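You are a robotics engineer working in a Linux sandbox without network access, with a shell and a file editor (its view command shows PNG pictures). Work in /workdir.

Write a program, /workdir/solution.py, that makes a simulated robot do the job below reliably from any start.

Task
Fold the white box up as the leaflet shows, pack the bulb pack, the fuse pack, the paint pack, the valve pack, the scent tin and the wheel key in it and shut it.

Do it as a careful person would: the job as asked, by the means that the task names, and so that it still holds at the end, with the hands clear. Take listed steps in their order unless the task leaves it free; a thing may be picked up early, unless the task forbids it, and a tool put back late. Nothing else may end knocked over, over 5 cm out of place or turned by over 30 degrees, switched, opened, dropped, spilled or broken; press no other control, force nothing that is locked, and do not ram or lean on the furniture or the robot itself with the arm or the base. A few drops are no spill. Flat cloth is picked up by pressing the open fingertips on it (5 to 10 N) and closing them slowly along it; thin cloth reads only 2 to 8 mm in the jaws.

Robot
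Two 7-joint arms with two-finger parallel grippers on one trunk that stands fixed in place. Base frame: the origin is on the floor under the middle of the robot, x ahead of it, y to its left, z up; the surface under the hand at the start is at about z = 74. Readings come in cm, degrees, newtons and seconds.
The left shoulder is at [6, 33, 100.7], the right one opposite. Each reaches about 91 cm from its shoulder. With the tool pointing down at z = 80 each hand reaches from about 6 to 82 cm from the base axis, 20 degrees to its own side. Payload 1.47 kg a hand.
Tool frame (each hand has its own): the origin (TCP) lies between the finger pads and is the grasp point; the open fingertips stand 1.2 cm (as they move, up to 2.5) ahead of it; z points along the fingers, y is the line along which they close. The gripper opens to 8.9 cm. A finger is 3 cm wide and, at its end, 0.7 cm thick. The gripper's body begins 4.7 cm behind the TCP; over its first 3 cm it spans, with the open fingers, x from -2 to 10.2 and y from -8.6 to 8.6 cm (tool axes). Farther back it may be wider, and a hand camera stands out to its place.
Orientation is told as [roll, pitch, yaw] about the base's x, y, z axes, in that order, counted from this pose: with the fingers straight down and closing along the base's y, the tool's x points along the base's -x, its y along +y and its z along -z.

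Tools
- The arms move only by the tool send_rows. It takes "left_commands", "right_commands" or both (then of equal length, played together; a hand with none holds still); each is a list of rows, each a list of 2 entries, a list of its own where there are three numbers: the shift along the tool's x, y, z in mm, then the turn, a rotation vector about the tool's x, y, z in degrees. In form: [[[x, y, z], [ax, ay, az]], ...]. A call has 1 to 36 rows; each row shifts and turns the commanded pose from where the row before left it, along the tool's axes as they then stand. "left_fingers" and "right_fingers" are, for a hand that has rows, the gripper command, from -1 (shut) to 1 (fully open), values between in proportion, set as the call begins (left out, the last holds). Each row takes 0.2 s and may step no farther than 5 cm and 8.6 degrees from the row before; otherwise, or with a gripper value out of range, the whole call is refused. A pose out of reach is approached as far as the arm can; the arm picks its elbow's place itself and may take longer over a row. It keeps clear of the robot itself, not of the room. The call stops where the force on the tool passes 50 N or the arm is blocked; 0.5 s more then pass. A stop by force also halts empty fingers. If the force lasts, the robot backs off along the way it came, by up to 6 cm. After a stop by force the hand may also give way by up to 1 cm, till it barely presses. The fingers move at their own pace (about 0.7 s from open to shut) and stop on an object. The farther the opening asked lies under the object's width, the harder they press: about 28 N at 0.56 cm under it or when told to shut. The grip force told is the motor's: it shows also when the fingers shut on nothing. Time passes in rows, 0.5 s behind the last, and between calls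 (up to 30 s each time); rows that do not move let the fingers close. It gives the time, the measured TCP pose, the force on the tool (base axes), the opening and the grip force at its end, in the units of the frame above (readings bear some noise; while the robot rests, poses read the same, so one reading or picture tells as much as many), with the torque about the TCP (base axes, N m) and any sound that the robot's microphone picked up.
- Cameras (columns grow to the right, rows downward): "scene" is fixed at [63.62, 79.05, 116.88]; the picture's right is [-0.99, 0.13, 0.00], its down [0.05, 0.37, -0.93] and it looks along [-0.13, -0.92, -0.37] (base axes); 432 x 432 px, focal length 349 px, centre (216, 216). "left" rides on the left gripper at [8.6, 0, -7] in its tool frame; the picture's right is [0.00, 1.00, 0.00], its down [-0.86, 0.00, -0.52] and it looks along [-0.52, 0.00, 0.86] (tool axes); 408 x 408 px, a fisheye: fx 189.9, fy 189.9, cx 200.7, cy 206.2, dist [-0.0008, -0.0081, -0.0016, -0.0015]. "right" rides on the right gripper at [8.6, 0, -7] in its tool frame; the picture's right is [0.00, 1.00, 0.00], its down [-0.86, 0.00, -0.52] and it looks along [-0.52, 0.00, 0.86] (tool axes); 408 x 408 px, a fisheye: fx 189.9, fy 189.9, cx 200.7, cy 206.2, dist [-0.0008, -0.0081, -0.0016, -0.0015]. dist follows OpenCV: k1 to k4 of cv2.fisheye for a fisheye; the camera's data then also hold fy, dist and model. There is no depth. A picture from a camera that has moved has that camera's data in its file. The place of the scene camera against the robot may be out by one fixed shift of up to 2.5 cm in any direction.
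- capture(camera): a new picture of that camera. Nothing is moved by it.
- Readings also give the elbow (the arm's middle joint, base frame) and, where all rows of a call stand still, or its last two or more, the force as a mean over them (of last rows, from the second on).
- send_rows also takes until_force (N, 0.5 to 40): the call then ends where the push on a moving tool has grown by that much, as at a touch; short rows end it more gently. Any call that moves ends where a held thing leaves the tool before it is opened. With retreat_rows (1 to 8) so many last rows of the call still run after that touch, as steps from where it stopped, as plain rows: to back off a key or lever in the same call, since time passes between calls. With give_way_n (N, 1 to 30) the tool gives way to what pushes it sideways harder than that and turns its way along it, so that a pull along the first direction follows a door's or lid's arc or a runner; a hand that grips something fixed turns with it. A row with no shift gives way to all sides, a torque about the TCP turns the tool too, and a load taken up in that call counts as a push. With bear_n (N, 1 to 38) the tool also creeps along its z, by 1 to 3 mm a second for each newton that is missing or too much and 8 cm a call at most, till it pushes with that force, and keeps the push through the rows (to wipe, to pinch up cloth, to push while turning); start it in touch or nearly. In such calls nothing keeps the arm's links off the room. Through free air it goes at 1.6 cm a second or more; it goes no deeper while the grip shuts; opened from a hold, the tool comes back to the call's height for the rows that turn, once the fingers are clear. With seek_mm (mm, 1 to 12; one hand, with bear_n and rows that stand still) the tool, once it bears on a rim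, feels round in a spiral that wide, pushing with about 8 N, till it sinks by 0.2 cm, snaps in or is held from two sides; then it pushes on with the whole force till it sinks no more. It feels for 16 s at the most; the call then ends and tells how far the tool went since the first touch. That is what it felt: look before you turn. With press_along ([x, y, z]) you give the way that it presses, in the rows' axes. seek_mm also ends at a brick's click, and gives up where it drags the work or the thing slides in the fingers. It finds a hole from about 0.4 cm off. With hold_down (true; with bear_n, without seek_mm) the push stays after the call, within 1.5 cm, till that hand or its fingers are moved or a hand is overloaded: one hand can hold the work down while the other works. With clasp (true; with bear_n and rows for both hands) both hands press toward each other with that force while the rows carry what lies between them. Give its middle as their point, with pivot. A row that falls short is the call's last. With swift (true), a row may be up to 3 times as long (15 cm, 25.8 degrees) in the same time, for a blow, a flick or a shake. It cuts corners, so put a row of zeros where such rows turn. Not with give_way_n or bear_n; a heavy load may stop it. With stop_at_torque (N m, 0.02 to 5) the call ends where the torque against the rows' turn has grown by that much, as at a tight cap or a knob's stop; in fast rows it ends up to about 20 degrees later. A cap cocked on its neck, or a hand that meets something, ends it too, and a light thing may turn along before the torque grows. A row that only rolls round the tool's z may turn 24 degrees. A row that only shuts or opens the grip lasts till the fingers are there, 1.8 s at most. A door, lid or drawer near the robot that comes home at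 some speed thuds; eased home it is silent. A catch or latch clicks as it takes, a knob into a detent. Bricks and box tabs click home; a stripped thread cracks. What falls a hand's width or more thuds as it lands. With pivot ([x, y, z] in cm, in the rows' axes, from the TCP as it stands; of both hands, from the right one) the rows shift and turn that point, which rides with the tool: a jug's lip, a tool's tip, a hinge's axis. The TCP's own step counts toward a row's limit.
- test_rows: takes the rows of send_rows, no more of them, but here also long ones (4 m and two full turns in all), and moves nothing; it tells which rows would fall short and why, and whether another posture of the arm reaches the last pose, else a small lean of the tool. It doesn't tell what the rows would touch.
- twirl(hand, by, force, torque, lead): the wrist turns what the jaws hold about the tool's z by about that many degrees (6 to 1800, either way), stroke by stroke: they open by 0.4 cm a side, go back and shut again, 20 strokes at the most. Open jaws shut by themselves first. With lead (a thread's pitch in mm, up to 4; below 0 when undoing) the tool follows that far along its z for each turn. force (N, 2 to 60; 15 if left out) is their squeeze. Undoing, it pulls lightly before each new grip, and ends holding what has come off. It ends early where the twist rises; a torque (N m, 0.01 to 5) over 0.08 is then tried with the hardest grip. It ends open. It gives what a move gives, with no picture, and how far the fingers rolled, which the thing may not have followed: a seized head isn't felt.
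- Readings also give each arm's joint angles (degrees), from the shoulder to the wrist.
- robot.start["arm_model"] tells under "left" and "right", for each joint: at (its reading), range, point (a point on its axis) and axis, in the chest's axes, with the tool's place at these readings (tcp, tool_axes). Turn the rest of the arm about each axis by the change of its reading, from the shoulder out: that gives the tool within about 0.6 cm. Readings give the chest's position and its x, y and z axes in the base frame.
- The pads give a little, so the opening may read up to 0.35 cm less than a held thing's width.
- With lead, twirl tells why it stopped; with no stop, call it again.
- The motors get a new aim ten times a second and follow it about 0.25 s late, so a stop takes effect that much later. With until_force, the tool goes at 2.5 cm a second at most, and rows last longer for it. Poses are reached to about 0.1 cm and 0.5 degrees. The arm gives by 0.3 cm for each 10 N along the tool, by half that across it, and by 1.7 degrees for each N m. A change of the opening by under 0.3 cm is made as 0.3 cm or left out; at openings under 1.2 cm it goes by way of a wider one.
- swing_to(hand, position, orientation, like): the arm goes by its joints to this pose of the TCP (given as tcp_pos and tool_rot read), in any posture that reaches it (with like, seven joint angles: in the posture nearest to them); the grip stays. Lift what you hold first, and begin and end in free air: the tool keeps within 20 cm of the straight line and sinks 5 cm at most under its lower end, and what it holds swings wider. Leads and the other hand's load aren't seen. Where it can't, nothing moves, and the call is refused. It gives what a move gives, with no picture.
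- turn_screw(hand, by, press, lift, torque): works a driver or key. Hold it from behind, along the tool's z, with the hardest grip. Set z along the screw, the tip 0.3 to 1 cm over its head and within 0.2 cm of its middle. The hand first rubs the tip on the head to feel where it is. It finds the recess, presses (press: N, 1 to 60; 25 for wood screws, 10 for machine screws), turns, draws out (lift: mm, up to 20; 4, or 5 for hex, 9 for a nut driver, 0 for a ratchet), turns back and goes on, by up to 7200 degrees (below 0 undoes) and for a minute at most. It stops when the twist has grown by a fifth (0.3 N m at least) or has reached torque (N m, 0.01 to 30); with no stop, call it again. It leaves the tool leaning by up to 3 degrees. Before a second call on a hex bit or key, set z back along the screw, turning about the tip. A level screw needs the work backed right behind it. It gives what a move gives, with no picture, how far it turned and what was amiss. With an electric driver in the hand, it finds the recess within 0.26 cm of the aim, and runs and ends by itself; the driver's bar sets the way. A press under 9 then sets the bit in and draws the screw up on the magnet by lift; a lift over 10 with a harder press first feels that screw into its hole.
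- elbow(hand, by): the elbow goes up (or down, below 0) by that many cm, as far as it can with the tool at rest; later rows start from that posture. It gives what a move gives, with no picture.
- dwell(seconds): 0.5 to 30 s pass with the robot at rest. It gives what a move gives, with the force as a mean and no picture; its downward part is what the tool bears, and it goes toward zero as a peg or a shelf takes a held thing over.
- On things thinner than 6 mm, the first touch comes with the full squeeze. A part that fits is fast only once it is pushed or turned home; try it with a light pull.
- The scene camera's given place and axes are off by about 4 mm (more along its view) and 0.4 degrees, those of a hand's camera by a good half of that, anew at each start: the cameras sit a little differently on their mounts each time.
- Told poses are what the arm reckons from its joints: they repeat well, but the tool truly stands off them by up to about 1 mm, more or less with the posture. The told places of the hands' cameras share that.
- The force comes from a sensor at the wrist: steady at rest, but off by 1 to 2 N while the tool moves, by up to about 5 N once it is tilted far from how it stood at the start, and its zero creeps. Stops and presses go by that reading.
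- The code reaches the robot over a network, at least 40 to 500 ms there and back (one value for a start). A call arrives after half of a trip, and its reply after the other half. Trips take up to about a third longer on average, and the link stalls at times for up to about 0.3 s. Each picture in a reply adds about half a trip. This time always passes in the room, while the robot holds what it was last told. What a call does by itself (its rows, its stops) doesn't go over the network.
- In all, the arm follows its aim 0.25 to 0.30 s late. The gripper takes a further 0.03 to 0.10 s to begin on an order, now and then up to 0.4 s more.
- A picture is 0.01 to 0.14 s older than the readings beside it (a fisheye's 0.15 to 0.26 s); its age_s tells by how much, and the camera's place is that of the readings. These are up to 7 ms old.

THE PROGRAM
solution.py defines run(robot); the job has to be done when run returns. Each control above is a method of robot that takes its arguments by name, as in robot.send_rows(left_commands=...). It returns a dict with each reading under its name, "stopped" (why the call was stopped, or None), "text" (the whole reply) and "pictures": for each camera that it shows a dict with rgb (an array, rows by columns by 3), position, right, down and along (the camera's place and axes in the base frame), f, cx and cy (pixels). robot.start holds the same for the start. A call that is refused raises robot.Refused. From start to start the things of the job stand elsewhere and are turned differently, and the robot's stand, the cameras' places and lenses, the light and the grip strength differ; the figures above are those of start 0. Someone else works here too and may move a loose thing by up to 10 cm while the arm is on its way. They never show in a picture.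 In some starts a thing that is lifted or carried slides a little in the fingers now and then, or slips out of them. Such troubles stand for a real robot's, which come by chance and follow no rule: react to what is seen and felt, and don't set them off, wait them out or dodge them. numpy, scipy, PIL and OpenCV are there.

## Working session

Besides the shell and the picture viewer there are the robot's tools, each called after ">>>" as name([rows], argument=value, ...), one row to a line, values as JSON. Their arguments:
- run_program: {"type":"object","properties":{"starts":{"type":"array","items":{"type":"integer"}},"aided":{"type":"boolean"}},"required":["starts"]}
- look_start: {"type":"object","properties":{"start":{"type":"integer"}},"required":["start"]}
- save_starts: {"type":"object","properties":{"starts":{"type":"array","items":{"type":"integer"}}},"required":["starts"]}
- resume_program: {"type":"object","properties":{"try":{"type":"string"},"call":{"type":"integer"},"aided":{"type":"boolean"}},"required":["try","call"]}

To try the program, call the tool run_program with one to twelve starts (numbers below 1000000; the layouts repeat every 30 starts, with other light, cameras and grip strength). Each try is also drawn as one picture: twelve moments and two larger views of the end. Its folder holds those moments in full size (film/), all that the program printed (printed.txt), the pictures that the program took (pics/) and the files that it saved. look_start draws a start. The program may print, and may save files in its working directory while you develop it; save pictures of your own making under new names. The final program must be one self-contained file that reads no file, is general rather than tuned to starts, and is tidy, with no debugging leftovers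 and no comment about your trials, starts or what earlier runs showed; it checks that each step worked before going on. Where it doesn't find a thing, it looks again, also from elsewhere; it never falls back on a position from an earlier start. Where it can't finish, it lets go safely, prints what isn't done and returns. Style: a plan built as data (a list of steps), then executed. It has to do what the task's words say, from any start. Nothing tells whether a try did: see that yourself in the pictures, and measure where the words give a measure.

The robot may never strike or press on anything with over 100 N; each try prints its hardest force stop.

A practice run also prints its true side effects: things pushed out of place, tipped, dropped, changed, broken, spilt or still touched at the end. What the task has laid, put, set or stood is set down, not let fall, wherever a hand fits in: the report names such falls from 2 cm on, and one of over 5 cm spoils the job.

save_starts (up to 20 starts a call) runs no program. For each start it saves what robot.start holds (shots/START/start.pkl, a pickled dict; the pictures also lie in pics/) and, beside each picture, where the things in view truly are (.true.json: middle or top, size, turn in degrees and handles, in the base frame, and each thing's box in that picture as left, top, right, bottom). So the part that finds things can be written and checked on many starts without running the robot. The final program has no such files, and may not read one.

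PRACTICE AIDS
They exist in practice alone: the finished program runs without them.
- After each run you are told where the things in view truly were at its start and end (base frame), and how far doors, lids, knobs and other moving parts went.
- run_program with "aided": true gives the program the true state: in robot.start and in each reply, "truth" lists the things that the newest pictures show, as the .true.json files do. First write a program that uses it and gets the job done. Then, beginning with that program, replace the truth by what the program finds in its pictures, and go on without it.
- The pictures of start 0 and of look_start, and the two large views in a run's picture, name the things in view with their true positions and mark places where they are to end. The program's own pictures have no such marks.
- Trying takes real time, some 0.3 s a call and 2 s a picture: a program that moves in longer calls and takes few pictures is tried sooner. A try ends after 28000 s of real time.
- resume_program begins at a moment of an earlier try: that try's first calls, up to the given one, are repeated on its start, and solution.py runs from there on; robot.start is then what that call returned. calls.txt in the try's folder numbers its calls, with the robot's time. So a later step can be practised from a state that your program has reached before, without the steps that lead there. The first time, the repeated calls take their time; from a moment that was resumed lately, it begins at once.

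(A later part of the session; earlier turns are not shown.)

```bash
cd /workdir; cat src/h_pack.py src/i_plan.py; cat build.py; grep thud runs/075*/log.txt; tail -30 runs/075*/notes.txt
```

```text
# ---------------------------------------------------------------- carrying the things

LOW, CARRY, OVER_WALL = 1.3, 4.3, 6.8          # heights of a carried thing's underside
LANE, BEFORE, BEHIND = 17, -15, 33             # a thing is carried round the box at this a and these v
HEADROOM = 4.3                                 # under the shut lid
# Fingers, links and body of a hand: where each begins along z, its span along x, its width beyond the gap.
HAND_PARTS = ((REACH, -1.5, 1.5, 1.4), (-3, -2, 2, 3), (-4.7, -4, 10.2, 4.2))
Grip = namedtuple('Grip', 'hand camera lean spot width opening cost')      # spot: the thing's foot, in tool axes


def holding(grip, foot, camera=None):
    """The hand's pose when the gripped thing stands on this point."""
    camera = grip.camera if camera is None else camera
    rot = tool(camera, camera + 180, grip.lean)
    return foot - rot @ grip.spot, rot


def room_for_hand(points, pose, gap):
    """How far some points stay from a hand that comes down to this pose."""
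    x, y, z = ((points - pose[0]) @ pose[1]).T
    return np.min([np.max([z - front, back - x, x - ahead, np.abs(y) - gap / 2 - width], 0)
                   for front, back, ahead, width in HAND_PARTS], initial=10)


def best_grip(job, thing, turns):
    """The most upright grip that the arm reaches and the neighbours leave room for, or None."""
    hand = 'left' if thing.foot[1] > 0 else 'right'
    out = bearing(thing.foot - shoulder(hand))
    if job.boxed(thing.foot):                  # the camera has to keep away from the lid
        hand, out = job.box.fore, -45 * job.box.side
    others = [solid(other) for other in job.things.values() if other.name != thing.name]
    others += [solid(in_place(job.box, name)) for name in job.packed]
    rim = job.box.rim()
    rim, grips = rim[rim[:, 2] > TABLE + 1], []
    angles = range(0, 180, 15) if KINDS[thing.name].round else turns
    for angle, lean, play in product(angles, range(0, 46, 5), (2.4, 1.1)):
        camera, width = out + wrap(thing.yaw + angle - out, 180), thing.size[0 if angle == 90 else 1]
        rot = tool(camera, camera + 180, lean)
        pads = np.interp(thing.size[2], (2.1, 2.7, 4, 9), (0.6, 1.2, 1.2, 6)) + 1.48 * sin(lean) + 0.8 * cos(lean)
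        spot, opening = vec(0, 0, tip_ahead(width) - 0.8) - pads * rot[2], min(width + play, 8.88)
        pose = thing.foot - rot @ spot, rot
        fingers = [thing.foot + heading(camera) * x + heading(camera + 90) * y * (opening / 2 + 1.2)
                   for x in (-1.5, 0, 1.5) for y in (-1, 1)]
        room = min(1.5, room_for_hand(rim, pose, opening), *(distance_to(*pair) for pair in product(others, fingers)))
        misses = sum(name == thing.name and abs(wrap(camera - tried, 180)) < 20 for name, tried in job.missed)
        cost = lean + 20 * (1.5 - room) + 10 * (play < 2) + 25 * misses + abs(camera - out) / 15
        if width < 7.5 and slack(hand, pose) > 1.5:
            grips.append(Grip(hand, camera, lean, spot, width, opening, cost))
    return min(grips, key=lambda grip: grip.cost, default=None)


def sight(job, name, turns):
    """Look at a thing from close above till it is seen where it was expected."""
    rig = job.rig
    for aside in (0, 5, -5, 0):
        thing = job.things[name]
        grip = best_grip(job, thing, turns)
        if grip is None:
            raise Trouble(f'the {name} is out of reach')
        idle = next(hand for hand in SIGN if hand != grip.hand)
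        view = camera_pose(thing.foot + Z * 20 + heading(grip.camera + 90) * aside, holding(grip, thing.foot)[1])
        if min(distance_to(job.box.rim(), point) for point in (view[0], thing.foot)) < 9:
            view = raised(view, max(0, job.box.top() - 7.5))
        rig.untwist(grip.hand)
        approach(job, idle, (vec(42, 42 * SIGN[idle], TABLE + 27), tool()))
        approach(job, grip.hand, within_reach(grip.hand, view), gap=grip.opening, still=2)
        seen = job.note_things([rig.shot(grip.hand)], [name]).get(name)
        if seen and norm(seen.foot - thing.foot) < 2.5 and seen.size == thing.size:
            fitted = best_grip(job, seen, turns)
            if fitted and fitted.hand == grip.hand:
                return fitted, seen
    del job.things[name]
    raise Trouble(f'the {name} is not where it was')


def carry_height(job, thing, goal):
    """The key topples and rolls away if it falls, so it is kept low unless something lies in its way."""
    passed = [distance_to(vec(thing.foot, goal), other.foot) for other in job.things.values() if other is not thing]
    return LOW if thing.name == 'wheel key' and min(passed, default=99) > 9 else CARRY


def pick_up(job, grip, thing, height):
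    """Grip a thing and lift it to a height."""
    rig, hand = job.rig, grip.hand
    above = holding(grip, thing.foot + Z * (OVER_WALL if job.boxed(thing.foot) else min(thing.size[2], 4) + 1))
    rig.go(hand, *rig.over(hand, above, rig.aim[hand][0][2] - TABLE), gap=grip.opening)
    if job.boxed(thing.foot):
        job.missed.append((thing.name, grip.camera))
    if not rig.go(hand, holding(grip, thing.foot), touch=4):
        if not job.boxed(thing.foot) or rig.pose(hand)[0][2] - tip_ahead(grip.opening) > TABLE + 3.3:
            raise Trouble(f'the fingers met something at the {thing.name}')
        rig.go(hand, raised(rig.pose(hand), 0.2))              # it may lie on top of another
    for gap in np.arange(grip.width - 0.45, min(thing.size) - 0.9, -0.4):
        rig.go(hand, gap=gap, still=5)
        if rig.gripping(hand, 6):
            break
    widest = max(thing.size) if thing.name == 'wheel key' else grip.width      # it may lie on its side
    if not rig.gripping(hand, 6) or rig.gap(hand) > widest + 0.9:
        rig.go(hand, gap=grip.opening, still=3)
        raise Trouble(f'the {thing.name} is not in the grip')
    job.held, job.missed, rig.trail[hand] = hand, [], [rig.aim[hand]]
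    del job.things[thing.name]
    carry(job, raised(rig.aim[hand], height))


def let_go(job):
    """Open the fingers and draw them up, clear of whatever stands between them."""
    rig, hand = job.rig, job.held
    job.held, rig.trail[hand] = None, []
    rig.go(hand, gap=rig.gap(hand) + 1.0, still=3)
    rig.lift_off(hand, by=9)


def carry(job, *way, step=3, touch=None):
    """Move the held thing. Returns False if a touch ended the move."""
    rig, hand = job.rig, job.held
    arrived = rig.go(hand, *(within_reach(hand, pose) for pose in way), step=step, touch=touch)
    if not rig.gripping(hand):
        let_go(job)
        raise Trouble('a thing slipped out of the fingers')
    return arrived


def set_down(job, pose, anyhow=False):
    """Lower the held thing till it stands, and let go of it."""
    rig, hand = job.rig, job.held
    if carry(job, raised(pose, 1.2), touch=3):
        carry(job, raised(pose, -0.6), step=0.25, touch=2.5)
    if rig.pose(hand)[0][2] - pose[0][2] > 1.5 and not anyhow:
        raise Trouble('the place for a thing is not free')
    let_go(job)


def work_zone(job):
    """Outlines of the room that the blank sweeps on its way to the edge, and that the folding takes."""
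    box, goal = job.box, work_place(job)
    shift, swivel = goal.centre - box.centre, wrap(goal.lid - box.lid)
    swept = [corners for t in (0, 0.5, 1) for corners in box.moved(*shift[:2] * t, swivel * t).corners()]
    return [np.vstack(swept), goal.world([(a, v, 0) for a in (-15, 18) for v in (-27, 41)])]


def in_the_way(job):
    zone = work_zone(job)
    return [name for name, thing in job.things.items()
            if min(distance_to(outline, point) for outline in zone for point in solid(thing)) < 1.2]


def free_place(job, thing, hand):
    """A bare place in easy reach, near the thing and clear of the work and of the other things."""
    def room(free):
        return cv2.distanceTransform(np.uint8(free), cv2.DIST_L2, 5) * CELL - np.hypot(*thing.size[:2]) / 2

    def outside(outlines):
        free = np.ones(MAP.shape[:2], np.uint8)
        for points in outlines:
            cv2.fillPoly(free, [cv2.convexHull(np.int32(np.round(cells(points))))], 0)
        return free

    others = [solid(other) for other in job.things.values() if other is not thing]
    stretch = np.linalg.norm((MAP - shoulder(hand))[..., :2], axis=-1)
    sideways = MAP[..., 1] * SIGN[hand] - (30 if thing.size[2] > HEADROOM else 12)
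    margin = np.min([room(job.bare | (outside([solid(thing)]) == 0)) - 2, room(outside(work_zone(job))) - 2.5,
                     room(outside(others)) - 4, 66 - stretch, stretch - 25, sideways, np.zeros_like(stretch)], 0)
    return MAP.reshape(-1, 3)[np.argmax(20 * margin - np.linalg.norm(MAP - thing.foot, axis=-1))]


def move_aside(job, name):
    """Move a thing to a free place on the table. One that stands on end or on its rim is laid down there."""
    box, (grip, thing) = job.box, sight(job, name, (0, 90))
    foot, v = free_place(job, thing, grip.hand), box.local(thing.foot)[1]
    camera, height, way = bearing(foot - shoulder(grip.hand)), carry_height(job, thing, foot), []
    if job.boxed(thing.foot):
        way += [((LANE, min(v, 3), OVER_WALL), grip.camera)]
    if box.top() > 2 and any(distance_to(box.rim(), point) < 5 for point in np.linspace(thing.foot, foot, 12)):
        way += [((LANE, end.clip(BEFORE, BEHIND), height), 0) for end in (v, box.local(foot)[1])]
    pick_up(job, grip, thing, OVER_WALL if job.boxed(thing.foot) else height)
    carry(job, *(holding(grip, box.world(point), turned) for point, turned in way),
          holding(grip, foot + Z * height, camera))
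    point, rot = holding(grip, foot, camera)
    if thing.size[2] > HEADROOM:
        thing = thing._replace(size=KINDS[name].size)
        point, rot = holding(grip._replace(lean=grip.lean + 55), foot + Z * 1.3, camera)
    elif name == 'scent tin' and job.rig.gap(grip.hand) < 4:
        rot = rot @ spin(X * 40 * SIGN[grip.hand])
    carry(job, (point + Z * min(height, 3), rot))
    set_down(job, (point, rot))
    job.things[name] = thing._replace(foot=foot, yaw=thing.yaw + camera - grip.camera)


def make_room(job, attempt):
    for name in in_the_way(job):
        move_aside(job, name)


def room_made(job, attempt):
    return surveyed(job) and not in_the_way(job)


def handy(job, name):
    """Whether a thing can go into the box as it lies."""
    thing = job.things[name]
    grip = best_grip(job, thing, PLACES[name][2:])
    return grip and grip.lean == 0 and grip.cost < 32 and thing.size[2] < HEADROOM and not job.boxed(thing.foot)


def put_in(job, grip, thing):
    """Carry a thing low to the box, round the raised lid if need be, and set it in its place."""
    box, place = job.box, PLACES[thing.name][:2]
    (a, v, _), camera, height = box.local(thing.foot), box.lid + 180, carry_height(job, thing, box.centre)
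    if v > BEFORE:
        way = [((LANE, v.clip(3, BEHIND), height), 0), ((LANE, 3, height), 0), ((LANE, 3, OVER_WALL), camera)]
    else:
        way = [((a.clip(3, 12), BEFORE, z), camera) for z in (height, OVER_WALL)]
    pick_up(job, grip, thing, height)
    carry(job, *(holding(grip, box.world(point), turned) for point, turned in way + [((*place, OVER_WALL), camera)]))
    set_down(job, holding(grip, box.world((*place, CARD)), camera))
    job.packed.add(thing.name)


def slide_free(job, name):
    """Slide a thing that has fallen into the box under a fingertip, to where the fingers get round it."""
    rig, box, thing = job.rig, job.box, job.things[name]
    others = [solid(in_place(box, other)) for other in job.packed]

    def cost(shift):
        slid = thing._replace(foot=thing.foot + shift)
        grip, points = best_grip(job, slid, (0, 90)), solid(slid)
        free = all(distance_to(*pair) > -0.3 for pair in product(others, points)) and box.encloses(points).all()
        return (grip.cost if grip and free else 200) + 3 * norm(shift)

    shift = min((heading(angle) * length for length in (0, 2, 4) for angle in range(0, 360, 45)), key=cost)
    if norm(shift) > 0:
        hand, rot = box.fore, tool()
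        approach(job, hand, (thing.foot + Z * 12, rot), gap=0, still=1)
        zero = rig.force(hand)
        if not rig.go(hand, (thing.foot + Z * 4, rot), touch=3):
            rig.bear(hand, 6, zero)
            rig.go(hand, (rig.aim[hand][0] + shift * 1.15, rot), step=0.5)
            job.things[name] = thing._replace(foot=thing.foot + shift)
        rig.lift_off(hand)


def pack(job, attempt, name):
    """Put a thing in. One that lies amiss in the box is taken out first; if it can't be, it is left there."""
    if job.boxed(job.things[name].foot):
        if attempt > 4:
            return job.marks.add(name + ' left')
        slide_free(job, name)
        return move_aside(job, name)
    for _ in range(3):
        if handy(job, name):
            grip, thing = sight(job, name, PLACES[name][2:])
            if handy(job, name):
                return put_in(job, grip, thing)
        move_aside(job, name)


def take_stock(job, name):
    """See whether a thing lies well, and has knocked no other aside. If it isn't seen, what was felt counts."""
    shots, felt = look(job, {'back wall': 30}), name in job.packed
    job.packed.discard(name)
    job.things.pop(name, None)
    if name not in job.note_things(shots, [name]):
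        survey(job)
    if felt and lies_well(job.box, job.things.get(name, in_place(job.box, name))):
        job.things.pop(name, None)
        job.packed.add(name)
    if not any(job.boxed(thing.foot) for thing in job.things.values()):
        seen = [job.find_boxed(shots, other) for other in job.packed - {name}]
        job.things.update({thing.name: thing for thing in seen if thing and not lies_well(job.box, thing)})
        job.packed -= set(job.things)


# ---------------------------------------------------------------- the plan

Step = namedtuple('Step', 'what act observe done needs tries', defaults=[(), TRIES])


def folding(what, act, folds, needs=(), close=None, **settings):
    """A step that is done when the cameras see each named fold at its angle or more."""
    return Step(what, partial(act, **settings), partial(look, folds=folds, close=close),
                lambda job, attempt: job.box.folded(folds, slack=max(0, 2 * attempt - 2)), needs)


def packing():
    """A step for each thing; each needs those before it to be still in their places."""
    steps = []
    for name in KINDS:
        steps.append(Step(f'pack the {name}', partial(pack, name=name), partial(take_stock, name=name),
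                          partial(stowed, name=name), [*steps, PULL, FIND], tries=7))
    return steps


def stowed(job, attempt, name):
    return name in job.packed or name + ' left' in job.marks


def marked(mark):
    return lambda job, attempt: mark in job.marks


def restock(job):
    if not surveyed(job):
        survey(job)


def starting(name, **settings):
    """A step that opens a far crease a little. That is too little to be seen; the fold that follows shows it."""
    return Step(f'start the {name}', partial(start_far_panel, name=name, **settings), look,
                lambda job, attempt: name + ' started' in job.marks or job.box.folds[name] > 55, [ALIGN])


def look_at_front(job):
    """The front wall stays upright only when the inner wall is wedged behind it."""
    job.box = job.box.moved(folds={'inner wall': 0})
    shots = look(job, {'front wall': 0})
    if job.box.folds['front wall'] > 80:
        job.box = fit_box(shots, job.box.moved(folds=ROLLED), reaches=(4, 2, 2))


def look_at_lid(job):
    """From above, the open box has much the same edges as the shut one; but it shows what is in it."""
    shots = look(job, {'lid': SHUT})
    if sum(job.find_boxed(shots, name) is not None for name in KINDS) > 2 or agreement(shots, job.box) < 0.6:
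        job.box = read_folds(shots, job.box, READ_TOGETHER['lid'], steepest=70)


SHUT = 86
FIND = Step('find the box and the things', survey, lambda job: None, surveyed)
ALIGN = Step("lay the blank along the table's edge", align, look, aligned, tries=8)
PULL = Step('pull the box onto the table', pull_onto_table, look, on_the_table)
START_SIDE = starting('far side', clamp='fore', lifter='rear', v=(-1, 3), width=WALL, reach=14.95, top=50)
ROLL_FRONT = Step('roll the front wall over the ears', roll_front_wall, look_at_front,
                  lambda job, attempt: 'pinched' in job.marks and job.box.folds['inner wall'] > 80)
START_WING = starting('far wing', clamp='rear', lifter='fore', v=(22, 20), width=TUCK, reach=13.6, top=54)
START_BACK = folding('start the back wall', start_back_wall, {'back wall': 13}, [ALIGN])
RAISE_BACK = folding('raise the back wall', raise_back_wall, {'back wall': 34}, [START_BACK])
PACKING = packing()
PLAN = [
    FIND,
    Step('make room for the folding', make_room, restock, room_made, tries=8),
    Step('true up the cameras', calibrate, lambda job: None, marked('calibrated'), [ALIGN]),
    folding('fold the far side up', fold_far_panel, {'far side': 70}, [START_SIDE], name='far side', holder='rear',
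            pin=(-1, 1, tool(60, 120, 20), 25), v=0, width=WALL, top=140, limit=10, seconds=20),
    folding('fold the near side up', fold_near_panel, {'near side': 70}, [ALIGN], name='near side',
            pin=(2, -1, tool(0, -70, 20), 25), v=2, width=WALL, top=140, limit=10, seconds=20),
    folding('turn the back ears in', fold_ears, {'far back ear': 70, 'near back ear': 70},
            close=EAR, which='back', least=70, top=145, seconds=5),
    folding('turn the front ears in', fold_ears, {'far front ear': 62, 'near front ear': 62},
            close=-EAR, which='front', least=62, top=140, seconds=2),
    folding('crease the top of the front wall', crease_wall_top, {'wall top': 42}, [ALIGN]),
    folding('raise the front wall', raise_front_wall, {'front wall': 35}, [ALIGN]),
    ROLL_FRONT,
    Step('lock the front wall', lock_front_wall, look, marked('locked'), [ROLL_FRONT]),
    folding('fold the far wing in', fold_far_panel, {'far wing': 84}, [START_WING], name='far wing', holder='fore',
            pin=(-1, 21, tool(-60, -120, 20), 28), v=21.5, width=TUCK, top=153, limit=16, seconds=12),
    folding('fold the near wing in', fold_near_panel, {'near wing': 84}, [ALIGN], name='near wing',
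            pin=(1, 21, tool(0, -80, 25), 28), v=23, width=TUCK, top=153, limit=16, seconds=12),
    folding('fold the flap in', fold_flap, {'flap': 40}, [ALIGN]),
    RAISE_BACK,
    PULL,
    *PACKING,
    Step('shut the lid', shut_lid, look_at_lid, lambda job, attempt: job.box.folded({'lid': SHUT}),
         [*PACKING, PULL, RAISE_BACK]),
]


def recover(job):
    """After a mishap: take what is held back as far as it goes, set it down and bring both hands clear."""
    rig, hand = job.rig, job.held
    if hand:
        (origin, _), *way = rig.trail[hand]
        with suppress(Trouble):
            carry(job, *way[::-1])
        if job.held:
            set_down(job, raised(rig.aim[hand], origin[2] - rig.aim[hand][0][2]), anyhow=True)
    for hand in sorted(SIGN, key=rig.pressing):
        rig.back_out(hand, job.clear_height())


def withdraw(job):
    for hand in SIGN:
        with suppress(Trouble):
            job.rig.rest(hand)


def goes_through(job, step, stage, *arguments):
    """Run one stage of a step, and recover if it meets with trouble."""
    job.rig.trail.update({hand: [] for hand in SIGN if hand != job.held})
    try:
        stage(job, *arguments)
        return True
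    except Trouble as trouble:
        print(f'While trying to {step.what}: {trouble}.')
    with suppress(Trouble):
        recover(job)
    return False


def carry_out(job, step):
    """Do a step till it is seen to be done. Returns whether it is."""
    for attempt in range(step.tries):
        if step.done(job, attempt):
            return True
        if not all(carry_out(job, needed) for needed in step.needs):
            return False
        goes_through(job, step, step.act, attempt)
        if not any(goes_through(job, step, step.observe) for _ in range(2)):
            return False
    return step.done(job, step.tries)


def run(robot):
    job, steps = Job(robot), list(PLAN)
    withdraw(job)
    while steps and carry_out(job, steps[0]):
        del steps[0]
    withdraw(job)
    undone = '; '.join(step.what for step in steps)
    print(f'Not done: {undone}.' if undone else 'The box is folded, packed and shut.')

"""python build.py [final | stop=N | run=DIR step=N]"""
import sys,glob,pickle,base64
A=dict(a.split('=') if '=' in a else (a,1) for a in sys.argv[1:])
s=''.join(open(f).read() for f in sorted(glob.glob('/workdir/src/*.py')))
if 'final' not in A:
    R=None
    if 'run' in A:
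        d=glob.glob('/workdir/runs/'+A['run']+'*')[0]; st=pickle.load(open(d+'/dev.pkl','rb'))['states'][int(A['step'])]
        if 'call' in A:
            l=[l for l in pickle.load(open(d+'/dev.pkl','rb'))['looks'] if l['call']==int(A['call'])][0]; st.update(box=l['after'],call=l['call'])
        R=base64.b64encode(pickle.dumps(st)).decode(); print('resume',d.split('/')[-1],'call',st['call'])
    s+=open('/workdir/dev_tail.py').read()+f"\nRESUME={R!r}\nSTOP={A.get('stop')}\n"
    if 'extra' in A: s+=open(A['extra']).read()
open('/workdir/solution.py','w').write(s); exec(s,{'__name__':'x'})
  TROUBLE at 10: a thing slipped out of the fingers
[21 c15 t973] pack the wheel key ag0.71 (11.7 -9.0 89.7) FW=90/89 WT=90/89 IW=90/90 BW=41 FL=56/56 fS=90 fFE=90 fBE=88 fW=95 nS=90/89 nFE=90/90 nBE=84/85 nW=83/90 in:p,b,s,v,f
[21 c48 t1031] pack the wheel key ag0.78 (11.7 -9.0 89.8) fS=90/89 fFE=90/90 fW=95/94 in:p,b,s,v,w,f
[22 c76 t1087] shut the lid ag0.89 (11.8 -9.0 88.9) BW=90 LID=88/93 FL=62/88 fBE=84 in:p,b,s,v,w,f
ALL DONE
```

```bash
cd /workdir; ls start0/pics tmp | head -150; cat dev_tail.py
```

```text
start0/pics:
000_left.json
000_left.png
000_right.json
000_right.png
000_scene.json
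000_scene.png

tmp:
a.png
all.txt
avg.py
b.png
b014.png
b016.png
b018.png
d_old.py
e40.py
e41.py
e42.py
e43.py
e44.py
e63.py
e63b.py
e63c.py
e64.py
e65.py
e66.py
e69.py
ed.py
f53.py
fr.py
inb.pkl
inb.py
leaf.png
lock.py
m.png
m0.png
m1.png
ms.py
ms2.py
ms3.py
pinch.py
reg.py
s0_left.png
s0_right.png
s0_scene.png
sh.py
src_bak1
src_bak2
src_bak3
src_bak4
src_bak5
src_bak6
t1.py
t10.py
t11.py
t12.py
t13.py
t14.py
t15.py
t16.py
t17.py
t18.py
t19.py
t2.py
t20.py
t21.py
t22.py
t23.py
t24.py
t3.py
t30.pkl
t30.py
t31.py
t32.py
t33.py
t34.py
t4.py
t5.py
t6.py
t7.py
t8.py
t9.py
tin.py
tr.py
x1.py
x2.py
x3.py
x_body.py
x_drop.py


# ======================= DEV =======================
import pickle, base64, time as _time
np.set_printoptions(precision=2, suppress=True, linewidth=200)
SH = {'base': 'B', 'front wall': 'FW', 'wall top': 'WT', 'inner wall': 'IW', 'back wall': 'BW', 'lid': 'LID', 'flap': 'FL', 'far side': 'fS', 'near side': 'nS', 'far front ear': 'fFE', 'near front ear': 'nFE', 'far back ear': 'fBE', 'near back ear': 'nBE', 'far wing': 'fW', 'near wing': 'nW'}
class Spy:
    def __init__(s, robot):
        s.r, s.n, s.start, s.Refused = robot, 0, robot.start, robot.Refused
        s.T, s.fresh, s.log, s.t, s.looks = {}, {}, [], 0, []
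        s.eat(robot.start)
    def eat(s, r):
        for t in r.get('truth', []): s.T[t['name']] = t; s.fresh[t['name']] = s.n
        s.t = r.get('t', s.t)
    def __getattr__(s, name):
        def call(**kw):
            r = getattr(s.r, name)(**kw); s.n += 1; s.eat(r)
            msg = ' / '.join(l for l in r['text'].split('\n') if not l.startswith(('t:', 'left_', 'right_', 'chest', 'stops so far', 'left joints allow', 'right joints allow', 'picture')))
            if name != 'capture':
                s.log.append(f"{s.n} t={s.t:.0f} " + ' | '.join(f"{h[0]}{'*' if h + '_commands' in kw else ''} p{r[h+'_tcp_pos']} F{r[h+'_contact_force']} g{r[h+'_finger_gap']}/{r[h+'_grip_force']}" for h in SIGN) + ' ' + msg[:250] + ' ## ' + name + ' '.join(f" {h[0]}J{[round(q) for q in r[h + '_joint angles']]} E{[round(q) for q in r[h + '_elbow']]}" for h in SIGN))
                if msg and 'left the tool' not in msg and not ('until_force' in kw and ('as much as was asked' in msg or 'no touch' in msg) and ' / ' not in msg): s.note('  !! %d %s' % (s.n, msg[:200]))
            else: s.log.append(f"{s.n} capture {kw}"); s.caps.append(s.n)
            return r
        return call
    def note(s, text): s.log.append(text); s.notes.append(text)
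    notes = []; caps = []
def true_folds(spy, box):
    out = {}
    for n in NAMES[1:]:
        k = n.replace('far', 'right' if box.side > 0 else 'left').replace('near', 'left' if box.side > 0 else 'right').replace('wing', 'lid wing').replace('flap', 'lid flap')
        if 'white box ' + k in spy.T and spy.fresh['white box ' + k] >= spy.caps[-2]: out[n] = spy.T['white box ' + k]['now']
    return out
_last = {}
def changed(n, seen, true):
    old = _last.get(n, (0, 0)); new = (seen, old[1] if true is None else true)
    if abs(new[0] - old[0]) > 3 or abs(new[1] - old[1]) > 3: _last[n] = new; return True
def report(job, spy):
    b = job.box
    if b is None: return ''
    t = true_folds(spy, b); s = ''
    if 'white box' in spy.T:
        w = spy.T['white box']; e = b.centre[:2] - w['centre'][:2]; s = 'ERR%s %.1f tilt%s ' % (e, wrap(b.lid - 90 - w['yaw']), w['tilt']) if norm(e) > 0.25 or w['tilt'] else ''
    return '(%.1f %.1f %.1f) ' % (b.centre[0] - job.edge, b.centre[1], b.lid) + s + ' '.join(f"{SH[n]}={b.folds[n]:.0f}" + (f"/{t[n]:.0f}" if n in t else '') for n in NAMES[1:] if (b.folds[n] > 3 or abs(t.get(n, 0)) > 3) and changed(n, b.folds[n], t.get(n)))
_look, _play = look, box_views
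def box_views(job, *a):
    shots = _play(job, *a); job.last_shots = shots; job.last_caps = job.rig.robot.caps[-2:]; return shots
def run(robot):
    spy = Spy(robot); job = Job(spy); first = 0; states = {}; job.last_shots = []
    if RESUME:
        st = pickle.loads(base64.b64decode(RESUME)); first = st['step']
        job.edge, job.marks, job.rig.mounts, job.bare = st['edge'], st['marks'], st['mounts'], np.unpackbits(st['bare'])[:job.bare.size].reshape(job.bare.shape) > 0
        job.box = Box(*st['box']); job.things = {t[0]: Thing(*t) for t in st['things']}; job.packed = {t if isinstance(t, str) else t[0] for t in st['packed']}
    else: withdraw(job)
    def wrapped(step, number):
        def act(job, attempt):
            if number not in states and job.box:
                states[number] = dict(step=number, call=spy.n, edge=job.edge, marks=set(job.marks), mounts=dict(job.rig.mounts), bare=np.packbits(job.bare), box=(*job.box.centre[:2], job.box.lid, dict(job.box.folds)), things=[tuple(t) for t in job.things.values()], packed=list(job.packed))
            spy.log.append(f'--- {number} {step.what} #{attempt}')
            try: step.act(job, attempt)
            except Trouble as e: spy.note(f'  TROUBLE at {spy.n}: {e}'); raise
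        def observe(job):
            before = job.box; job.last_shots = []
            try: step.observe(job)
            except Trouble as e: spy.note(f'  TROUBLE (look) at {spy.n}: {e}'); raise
            finally:
                if job.last_shots and before: spy.looks.append(dict(step=number, what=step.what, caps=job.last_caps, packed=list(job.packed), call=spy.n, before=(*before.centre[:2], before.lid, dict(before.folds)), after=(*job.box.centre[:2], job.box.lid, dict(job.box.folds)), truth=true_folds(spy, job.box), T=dict(spy.T), mounts=dict(job.rig.mounts), edge=job.edge, hands=[s.hand for s in job.last_shots]))
                ag = ' ag%.2f ' % agreement(job.last_shots, job.box) if job.last_shots else ' '
                spy.note(f'[{number} c{spy.n} t{spy.t:.0f}] {step.what[:20]}{ag}' + report(job, spy) + ('' if not job.packed else ' in:' + ','.join(n[0] for n in job.packed)))
        return step._replace(act=act, observe=observe, needs=[wrapped(n, number) for n in step.needs])
    result = 'ALL DONE'
    import builtins; out = builtins.print; globals()['print'] = lambda *a: None
    try:
        for number, step in list(enumerate(PLAN))[first:STOP]:
            if not carry_out(job, wrapped(step, number)): result = f'FAILED at {number} {step.what}'; break
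        if STOP is None: withdraw(job)
    except Exception:
        import traceback; result = traceback.format_exc()
    open('notes.txt', 'w').write('\n'.join(spy.notes + [result]) + '\n'); open('log.txt', 'w').write('\n'.join(spy.log) + '\n')
    pickle.dump(dict(states=states, looks=spy.looks), open('dev.pkl', 'wb'))
    out(result, 't=%.0f' % spy.t, 'troubles', sum('TROUBLE' in n for n in spy.notes))
```

View /workdir/start0/pics/000_scene.png

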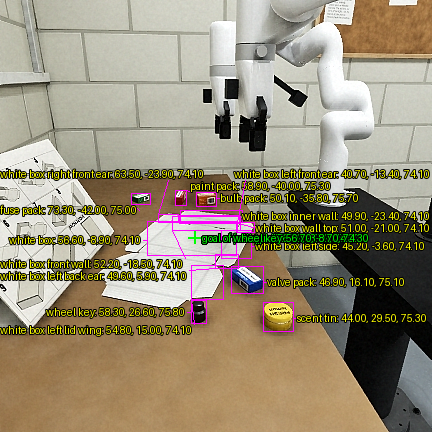

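View /workdir/tmp/leaf.png

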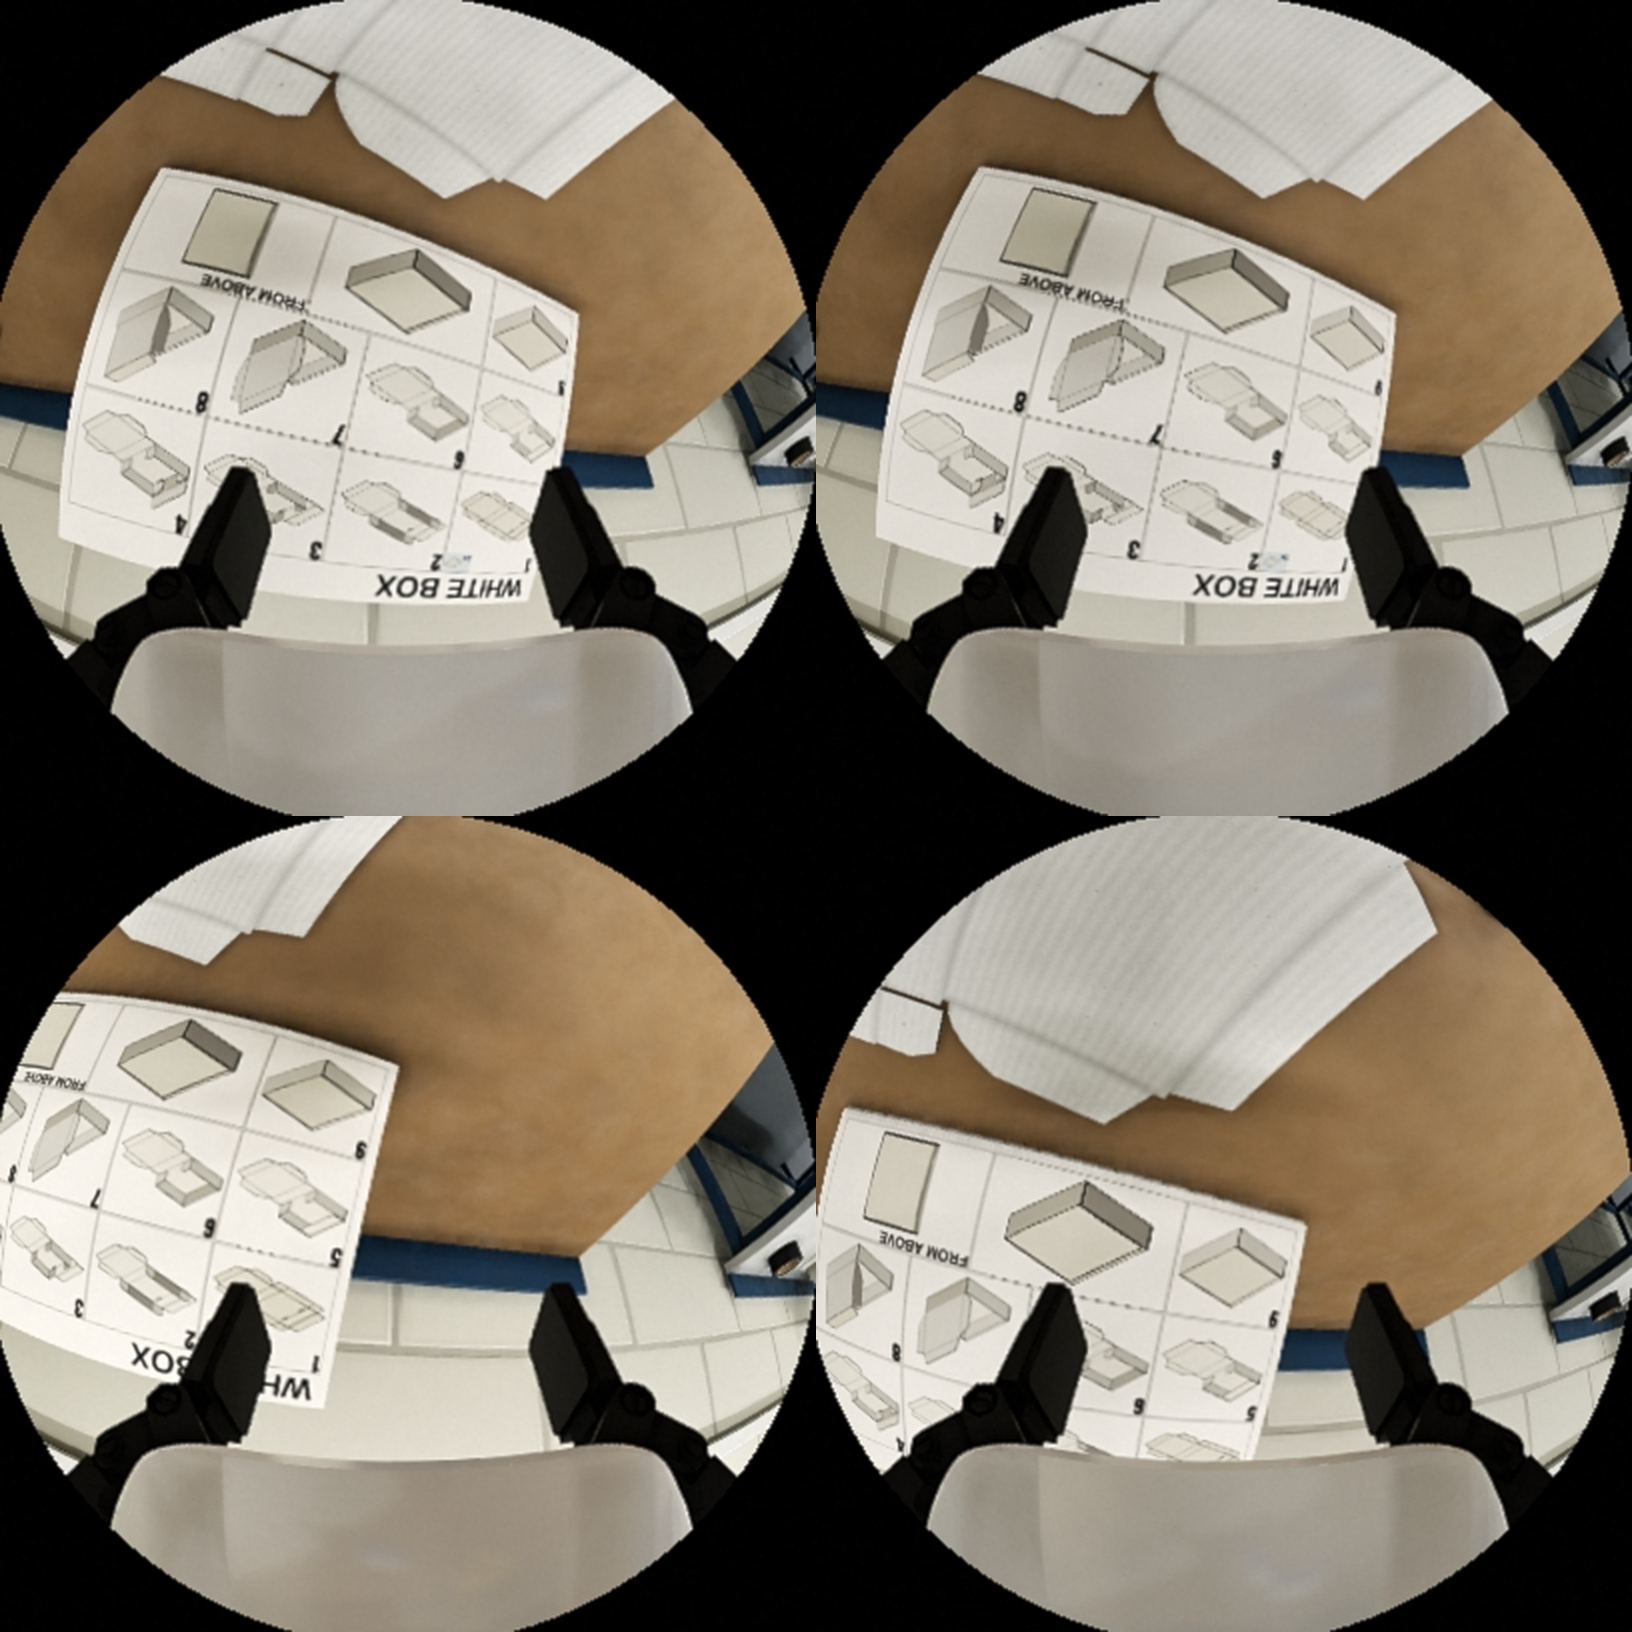

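```bash
cd /workdir; cp -r src tmp/src_bak7; python build.py; tail -3 solution.py
```

```text
RESUME=None
STOP=None
```

>>> run_program(starts=[78,79,80,81,82,84,85,86,87,88,89,90], aided=true)

```text
start 78: the program ran to its end; ended at 1179 s after 518 calls; force stops 0; side effects: none; picture: runs/076_start78/film.png
truly, at the start (base frame, cm): white box middle [54.1, -3.3, 74.1], turned 14.0 degrees; bulb pack middle [74.9, -47.7, 75.7], turned 57.0 degrees; white box inside top [54.0, -3.1, 74.3], turned 14.0 degrees; fuse pack middle [66.7, -36.7, 75.0], turned -55.0 degrees; paint pack middle [55.4, -43.6, 75.3], turned -116.0 degrees; valve pack middle [65.3, 32.9, 75.1], turned -101.0 degrees; scent tin middle [47.1, 43.2, 75.3], turned 88.0 degrees; wheel key middle [66.5, 24.9, 75.8], turned -158.0 degrees; white box left lid wing middle [37.7, 14.2, 74.1], turned to 0.0 degrees (shut 90.0, open 0.0); white box left back ear middle [39.3, 3.8, 74.1], turned to 0.0 degrees (shut 90.0, open 0.0); white box lid middle [49.0, 16.7, 74.1], turned to 0.0 degrees (shut 90.0, open 0.0); white box back wall middle [51.5, 7.0, 74.1], turned to -0.0 degrees (shut 90.0, open 0.0); white box lid flap middle [46.6, 26.0, 74.1], turned to 0.0 degrees (shut 90.0, open 0.0); white box left side middle [41.9, -6.4, 74.1], turned to 0.0 degrees (shut 90.0, open 0.0); white box right lid wing middle [60.1, 19.9, 74.1], turned to 0.0 degrees (shut 90.0, open 0.0); white box right back ear middle [63.6, 10.0, 74.1], turned to 0.0 degrees (shut 90.0, open 0.0)
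truly, at the end (base frame, cm): white box inside top [48.0, -8.8, 74.3], turned 0.0 degrees; white box wall top middle [47.9, -16.9, 79.0], turned to 89.2 degrees (shut 90.0, open 0.0); white box front wall middle [47.9, -17.2, 76.6], turned to 89.4 degrees (shut 90.0, open 0.0); white box inner wall middle [47.9, -16.5, 76.6], turned to 90.0 degrees (shut 90.0, open 0.0); white box lid flap middle [47.9, -16.0, 76.3], turned to 85.3 degrees (shut 90.0, open 0.0); white box lid middle [48.0, -8.3, 78.6], turned to 94.4 degrees (shut 90.0, open 0.0); white box left side middle [37.8, -9.0, 76.6], turned to 89.6 degrees (shut 90.0, open 0.0); white box right lid wing middle [57.7, -8.6, 76.8], turned to 90.1 degrees (shut 90.0, open 0.0); white box right side middle [58.2, -9.1, 76.6], turned to 89.6 degrees (shut 90.0, open 0.0); white box back wall middle [48.0, -0.8, 76.6], turned to 88.0 degrees (shut 90.0, open 0.0)
truly, parts that move: white box left lid wing turns from 90 (shut) to 0 (open) degrees: 0 at the start, 0 to 151 on the way, 90.3 at the end; white box left back ear turns from 90 (shut) to 0 (open) degrees: 0 at the start, -12.5 to 143.2 on the way, 89.4 at the end; white box lid turns from 90 (shut) to 0 (open) degrees: 0 at the start, -1.5 to 94.4 on the way, 94.4 at the end; white box back wall turns from 90 (shut) to 0 (open) degrees: -0 at the start, -1.4 to 90.5 on the way, 88 at the end; white box lid flap turns from 90 (shut) to 0 (open) degrees: 0 at the start, 0 to 106.9 on the way, 85.3 at the end; white box left side turns from 90 (shut) to 0 (open) degrees: 0 at the start, 0 to 140.5 on the way, 89.6 at the end; white box right lid wing turns from 90 (shut) to 0 (open) degrees: 0 at the start, 0 to 151 on the way, 90.1 at the end; white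 box right back ear turns from 90 (shut) to 0 (open) degrees: 0 at the start, -10.2 to 144.1 on the way, 89.4 at the end
ALL DONE t=1179 troubles 1

start 79: the program ran to its end; ended at 1263 s after 574 calls; force stops 0; side effects: none; picture: runs/076_start79/film.png
truly, at the start (base frame, cm): white box middle [46.3, 3.4, 74.1], turned 25.0 degrees; bulb pack middle [54.0, -30.8, 75.7], turned 76.0 degrees; white box inside top [46.2, 3.6, 74.3], turned 25.0 degrees; fuse pack middle [63.4, -30.5, 75.0], turned -142.0 degrees; paint pack middle [43.9, -29.4, 75.3], turned 114.0 degrees; valve pack middle [77.3, 48.8, 75.1], turned 103.0 degrees; scent tin middle [44.2, 53.0, 75.3], turned -117.0 degrees; wheel key middle [43.3, 40.2, 75.8], turned 105.0 degrees; white box left front ear middle [39.6, -11.6, 74.1], turned to -0.0 degrees (shut 90.0, open 0.0); white box inner wall middle [53.2, -11.0, 74.1], turned to -0.0 degrees (shut 90.0, open 0.0); white box wall top middle [52.0, -8.6, 74.1], turned to -0.0 degrees (shut 90.0, open 0.0); white box front wall middle [50.9, -6.1, 74.1], turned to -0.0 degrees (shut 90.0, open 0.0); white box lid middle [37.5, 22.1, 74.1], turned to -0.0 degrees (shut 90.0, open 0.0); white box left side middle [35.0, -1.9, 74.1], turned to 0.0 degrees (shut 90.0, open 0.0); white box right lid wing middle [47.7, 27.3, 74.1], turned to 0.0 degrees (shut 90.0, open 0.0); white box lid flap middle [33.3, 30.8, 74.1], turned to 0.0 degrees (shut 90.0, open 0.0)
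truly, at the end (base frame, cm): white box middle [42.9, -8.9, 74.1], turned 0.0 degrees; white box inside top [42.9, -8.8, 74.3], turned 0.0 degrees; white box wall top middle [42.9, -16.8, 79.0], turned to 87.3 degrees (shut 90.0, open 0.0); white box front wall middle [42.9, -17.1, 76.6], turned to 89.4 degrees (shut 90.0, open 0.0); white box inner wall middle [42.9, -16.4, 76.6], turned to 91.8 degrees (shut 90.0, open 0.0); white box lid flap middle [42.9, -16.0, 76.3], turned to 84.8 degrees (shut 90.0, open 0.0); white box lid middle [42.9, -8.2, 78.6], turned to 94.9 degrees (shut 90.0, open 0.0); white box right lid wing middle [52.5, -8.5, 76.8], turned to 92.6 degrees (shut 90.0, open 0.0); white box right side middle [53.1, -8.9, 76.6], turned to 89.7 degrees (shut 90.0, open 0.0); white box left lid wing middle [33.2, -8.4, 76.8], turned to 89.7 degrees (shut 90.0, open 0.0); white box left side middle [32.7, -8.9, 76.6], turned to 89.7 degrees (shut 90.0, open 0.0); white box back wall middle [42.9, -0.7, 76.6], turned to 87.5 degrees (shut 90.0, open 0.0)
truly, parts that move: white box left front ear turns from 90 (shut) to 0 (open) degrees: -0 at the start, -9.3 to 138.9 on the way, 89.6 at the end; white box inner wall turns from 90 (shut) to 0 (open) degrees: -0 at the start, -0 to 109.1 on the way, 91.8 at the end; white box wall top turns from 90 (shut) to 0 (open) degrees: -0 at the start, -0 to 98.6 on the way, 87.3 at the end; white box front wall turns from 90 (shut) to 0 (open) degrees: -0 at the start, -0 to 90.6 on the way, 89.4 at the end; white box lid turns from 90 (shut) to 0 (open) degrees: -0 at the start, -1.5 to 94.9 on the way, 94.9 at the end; white box left side turns from 90 (shut) to 0 (open) degrees: 0 at the start, 0 to 139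 on the way, 89.7 at the end; white box right lid wing turns from 90 (shut) to 0 (open) degrees: 0 at the start, 0 to 155.6 on the way, 92.6 at the end; white box lid flap turns from 90 (shut) to 0 (open) degrees: 0 at the start, 0 to 106.9 on the way, 84.8 at the end
ALL DONE t=1263 troubles 1

start 80: the program ran to its end; ended at 1195 s after 518 calls; force stops 0; side effects: none; picture: runs/076_start80/film.png
truly, at the start (base frame, cm): white box middle [55.2, 11.7, 74.1], turned 166.0 degrees; bulb pack middle [75.0, -25.7, 75.7], turned -14.0 degrees; white box inside top [55.1, 11.5, 74.3], turned 166.0 degrees; fuse pack middle [57.4, -32.2, 75.0], turned -117.0 degrees; paint pack middle [71.1, -14.0, 75.3], turned -140.0 degrees; valve pack middle [54.5, 45.8, 75.1], turned 66.0 degrees; scent tin middle [71.7, 43.4, 75.3], turned 128.0 degrees; wheel key middle [69.4, 33.8, 75.8], turned -59.0 degrees; white box right front ear middle [45.7, 25.2, 74.1], turned to -0.0 degrees (shut 90.0, open 0.0); white box right side middle [43.0, 14.8, 74.1], turned to 0.0 degrees (shut 90.0, open 0.0); white box front wall middle [57.8, 21.9, 74.1], turned to -0.0 degrees (shut 90.0, open 0.0); white box wall top middle [58.5, 24.6, 74.1], turned to -0.0 degrees (shut 90.0, open 0.0); white box inner wall middle [59.1, 27.2, 74.1], turned to 0.0 degrees (shut 90.0, open 0.0); white box right back ear middle [40.4, 4.6, 74.1], turned to 0.0 degrees (shut 90.0, open 0.0)
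truly, at the end (base frame, cm): white box inside top [47.8, 8.9, 74.3], turned 180.0 degrees; white box wall top middle [47.9, 16.9, 79.0], turned to 88.9 degrees (shut 90.0, open 0.0); white box front wall middle [47.9, 17.2, 76.6], turned to 89.4 degrees (shut 90.0, open 0.0); white box inner wall middle [47.9, 16.5, 76.6], turned to 90.3 degrees (shut 90.0, open 0.0); white box lid flap middle [47.9, 16.1, 76.4], turned to 85.0 degrees (shut 90.0, open 0.0); white box lid middle [47.8, 8.3, 78.6], turned to 94.7 degrees (shut 90.0, open 0.0); white box right side middle [37.7, 9.1, 76.6], turned to 89.6 degrees (shut 90.0, open 0.0); white box left lid wing middle [57.5, 8.5, 76.8], turned to 91.8 degrees (shut 90.0, open 0.0); white box left side middle [58.0, 9.0, 76.6], turned to 89.6 degrees (shut 90.0, open 0.0); white box back wall middle [47.8, 0.8, 76.6], turned to 87.5 degrees (shut 90.0, open 0.0)
truly, parts that move: white box right front ear turns from 90 (shut) to 0 (open) degrees: -0 at the start, -9.3 to 139.7 on the way, 89.6 at the end; white box right side turns from 90 (shut) to 0 (open) degrees: 0 at the start, 0 to 139 on the way, 89.6 at the end; white box front wall turns from 90 (shut) to 0 (open) degrees: -0 at the start, -0 to 90.6 on the way, 89.4 at the end; white box wall top turns from 90 (shut) to 0 (open) degrees: -0 at the start, -0 to 98.5 on the way, 88.9 at the end; white box inner wall turns from 90 (shut) to 0 (open) degrees: 0 at the start, 0 to 108.6 on the way, 90.3 at the end; white box right back ear turns from 90 (shut) to 0 (open) degrees: 0 at the start, -9.3 to 141.7 on the way, 89.4 at the end; white box back wall turns from 90 (shut) to 0 (open) degrees: -0 at the start, -1.6 to 90.5 on the way, 87.5 at the end;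 white box left front ear turns from 90 (shut) to 0 (open) degrees: -0 at the start, -10.5 to 139.2 on the way, 89.6 at the end
ALL DONE t=1195 troubles 1

start 81: the program ran to its end; ended at 1275 s after 587 calls; force stops 0; side effects: none; picture: runs/076_start81/film.png
truly, at the start (base frame, cm): white box middle [58.2, 7.8, 74.1], turned -177.0 degrees; bulb pack middle [87.7, -29.8, 75.7], turned -153.0 degrees; white box inside top [58.2, 7.7, 74.3], turned -177.0 degrees; fuse pack middle [82.4, -38.7, 75.0], turned 5.0 degrees; paint pack middle [53.5, -39.7, 75.3], turned 16.0 degrees; valve pack middle [57.7, 40.5, 75.1], turned -100.0 degrees; scent tin middle [79.9, 24.2, 75.3], turned 177.0 degrees; wheel key middle [48.1, 30.7, 75.8], turned 41.0 degrees; white box right front ear middle [45.0, 17.8, 74.1], turned to -0.0 degrees (shut 90.0, open 0.0); white box right lid wing middle [47.9, -13.8, 74.1], turned to 0.0 degrees (shut 90.0, open 0.0); white box right side middle [45.6, 7.1, 74.1], turned to 0.0 degrees (shut 90.0, open 0.0); white box lid flap middle [60.0, -22.4, 74.1], turned to 0.0 degrees (shut 90.0, open 0.0); white box front wall middle [57.5, 18.4, 74.1], turned to -0.0 degrees (shut 90.0, open 0.0); white box lid middle [59.4, -12.8, 74.1], turned to 0.0 degrees (shut 90.0, open 0.0); white box wall top middle [57.4, 21.1, 74.1], turned to -0.0 degrees (shut 90.0, open 0.0); white box inner wall middle [57.2, 23.8, 74.1], turned to 0.0 degrees (shut 90.0, open 0.0)
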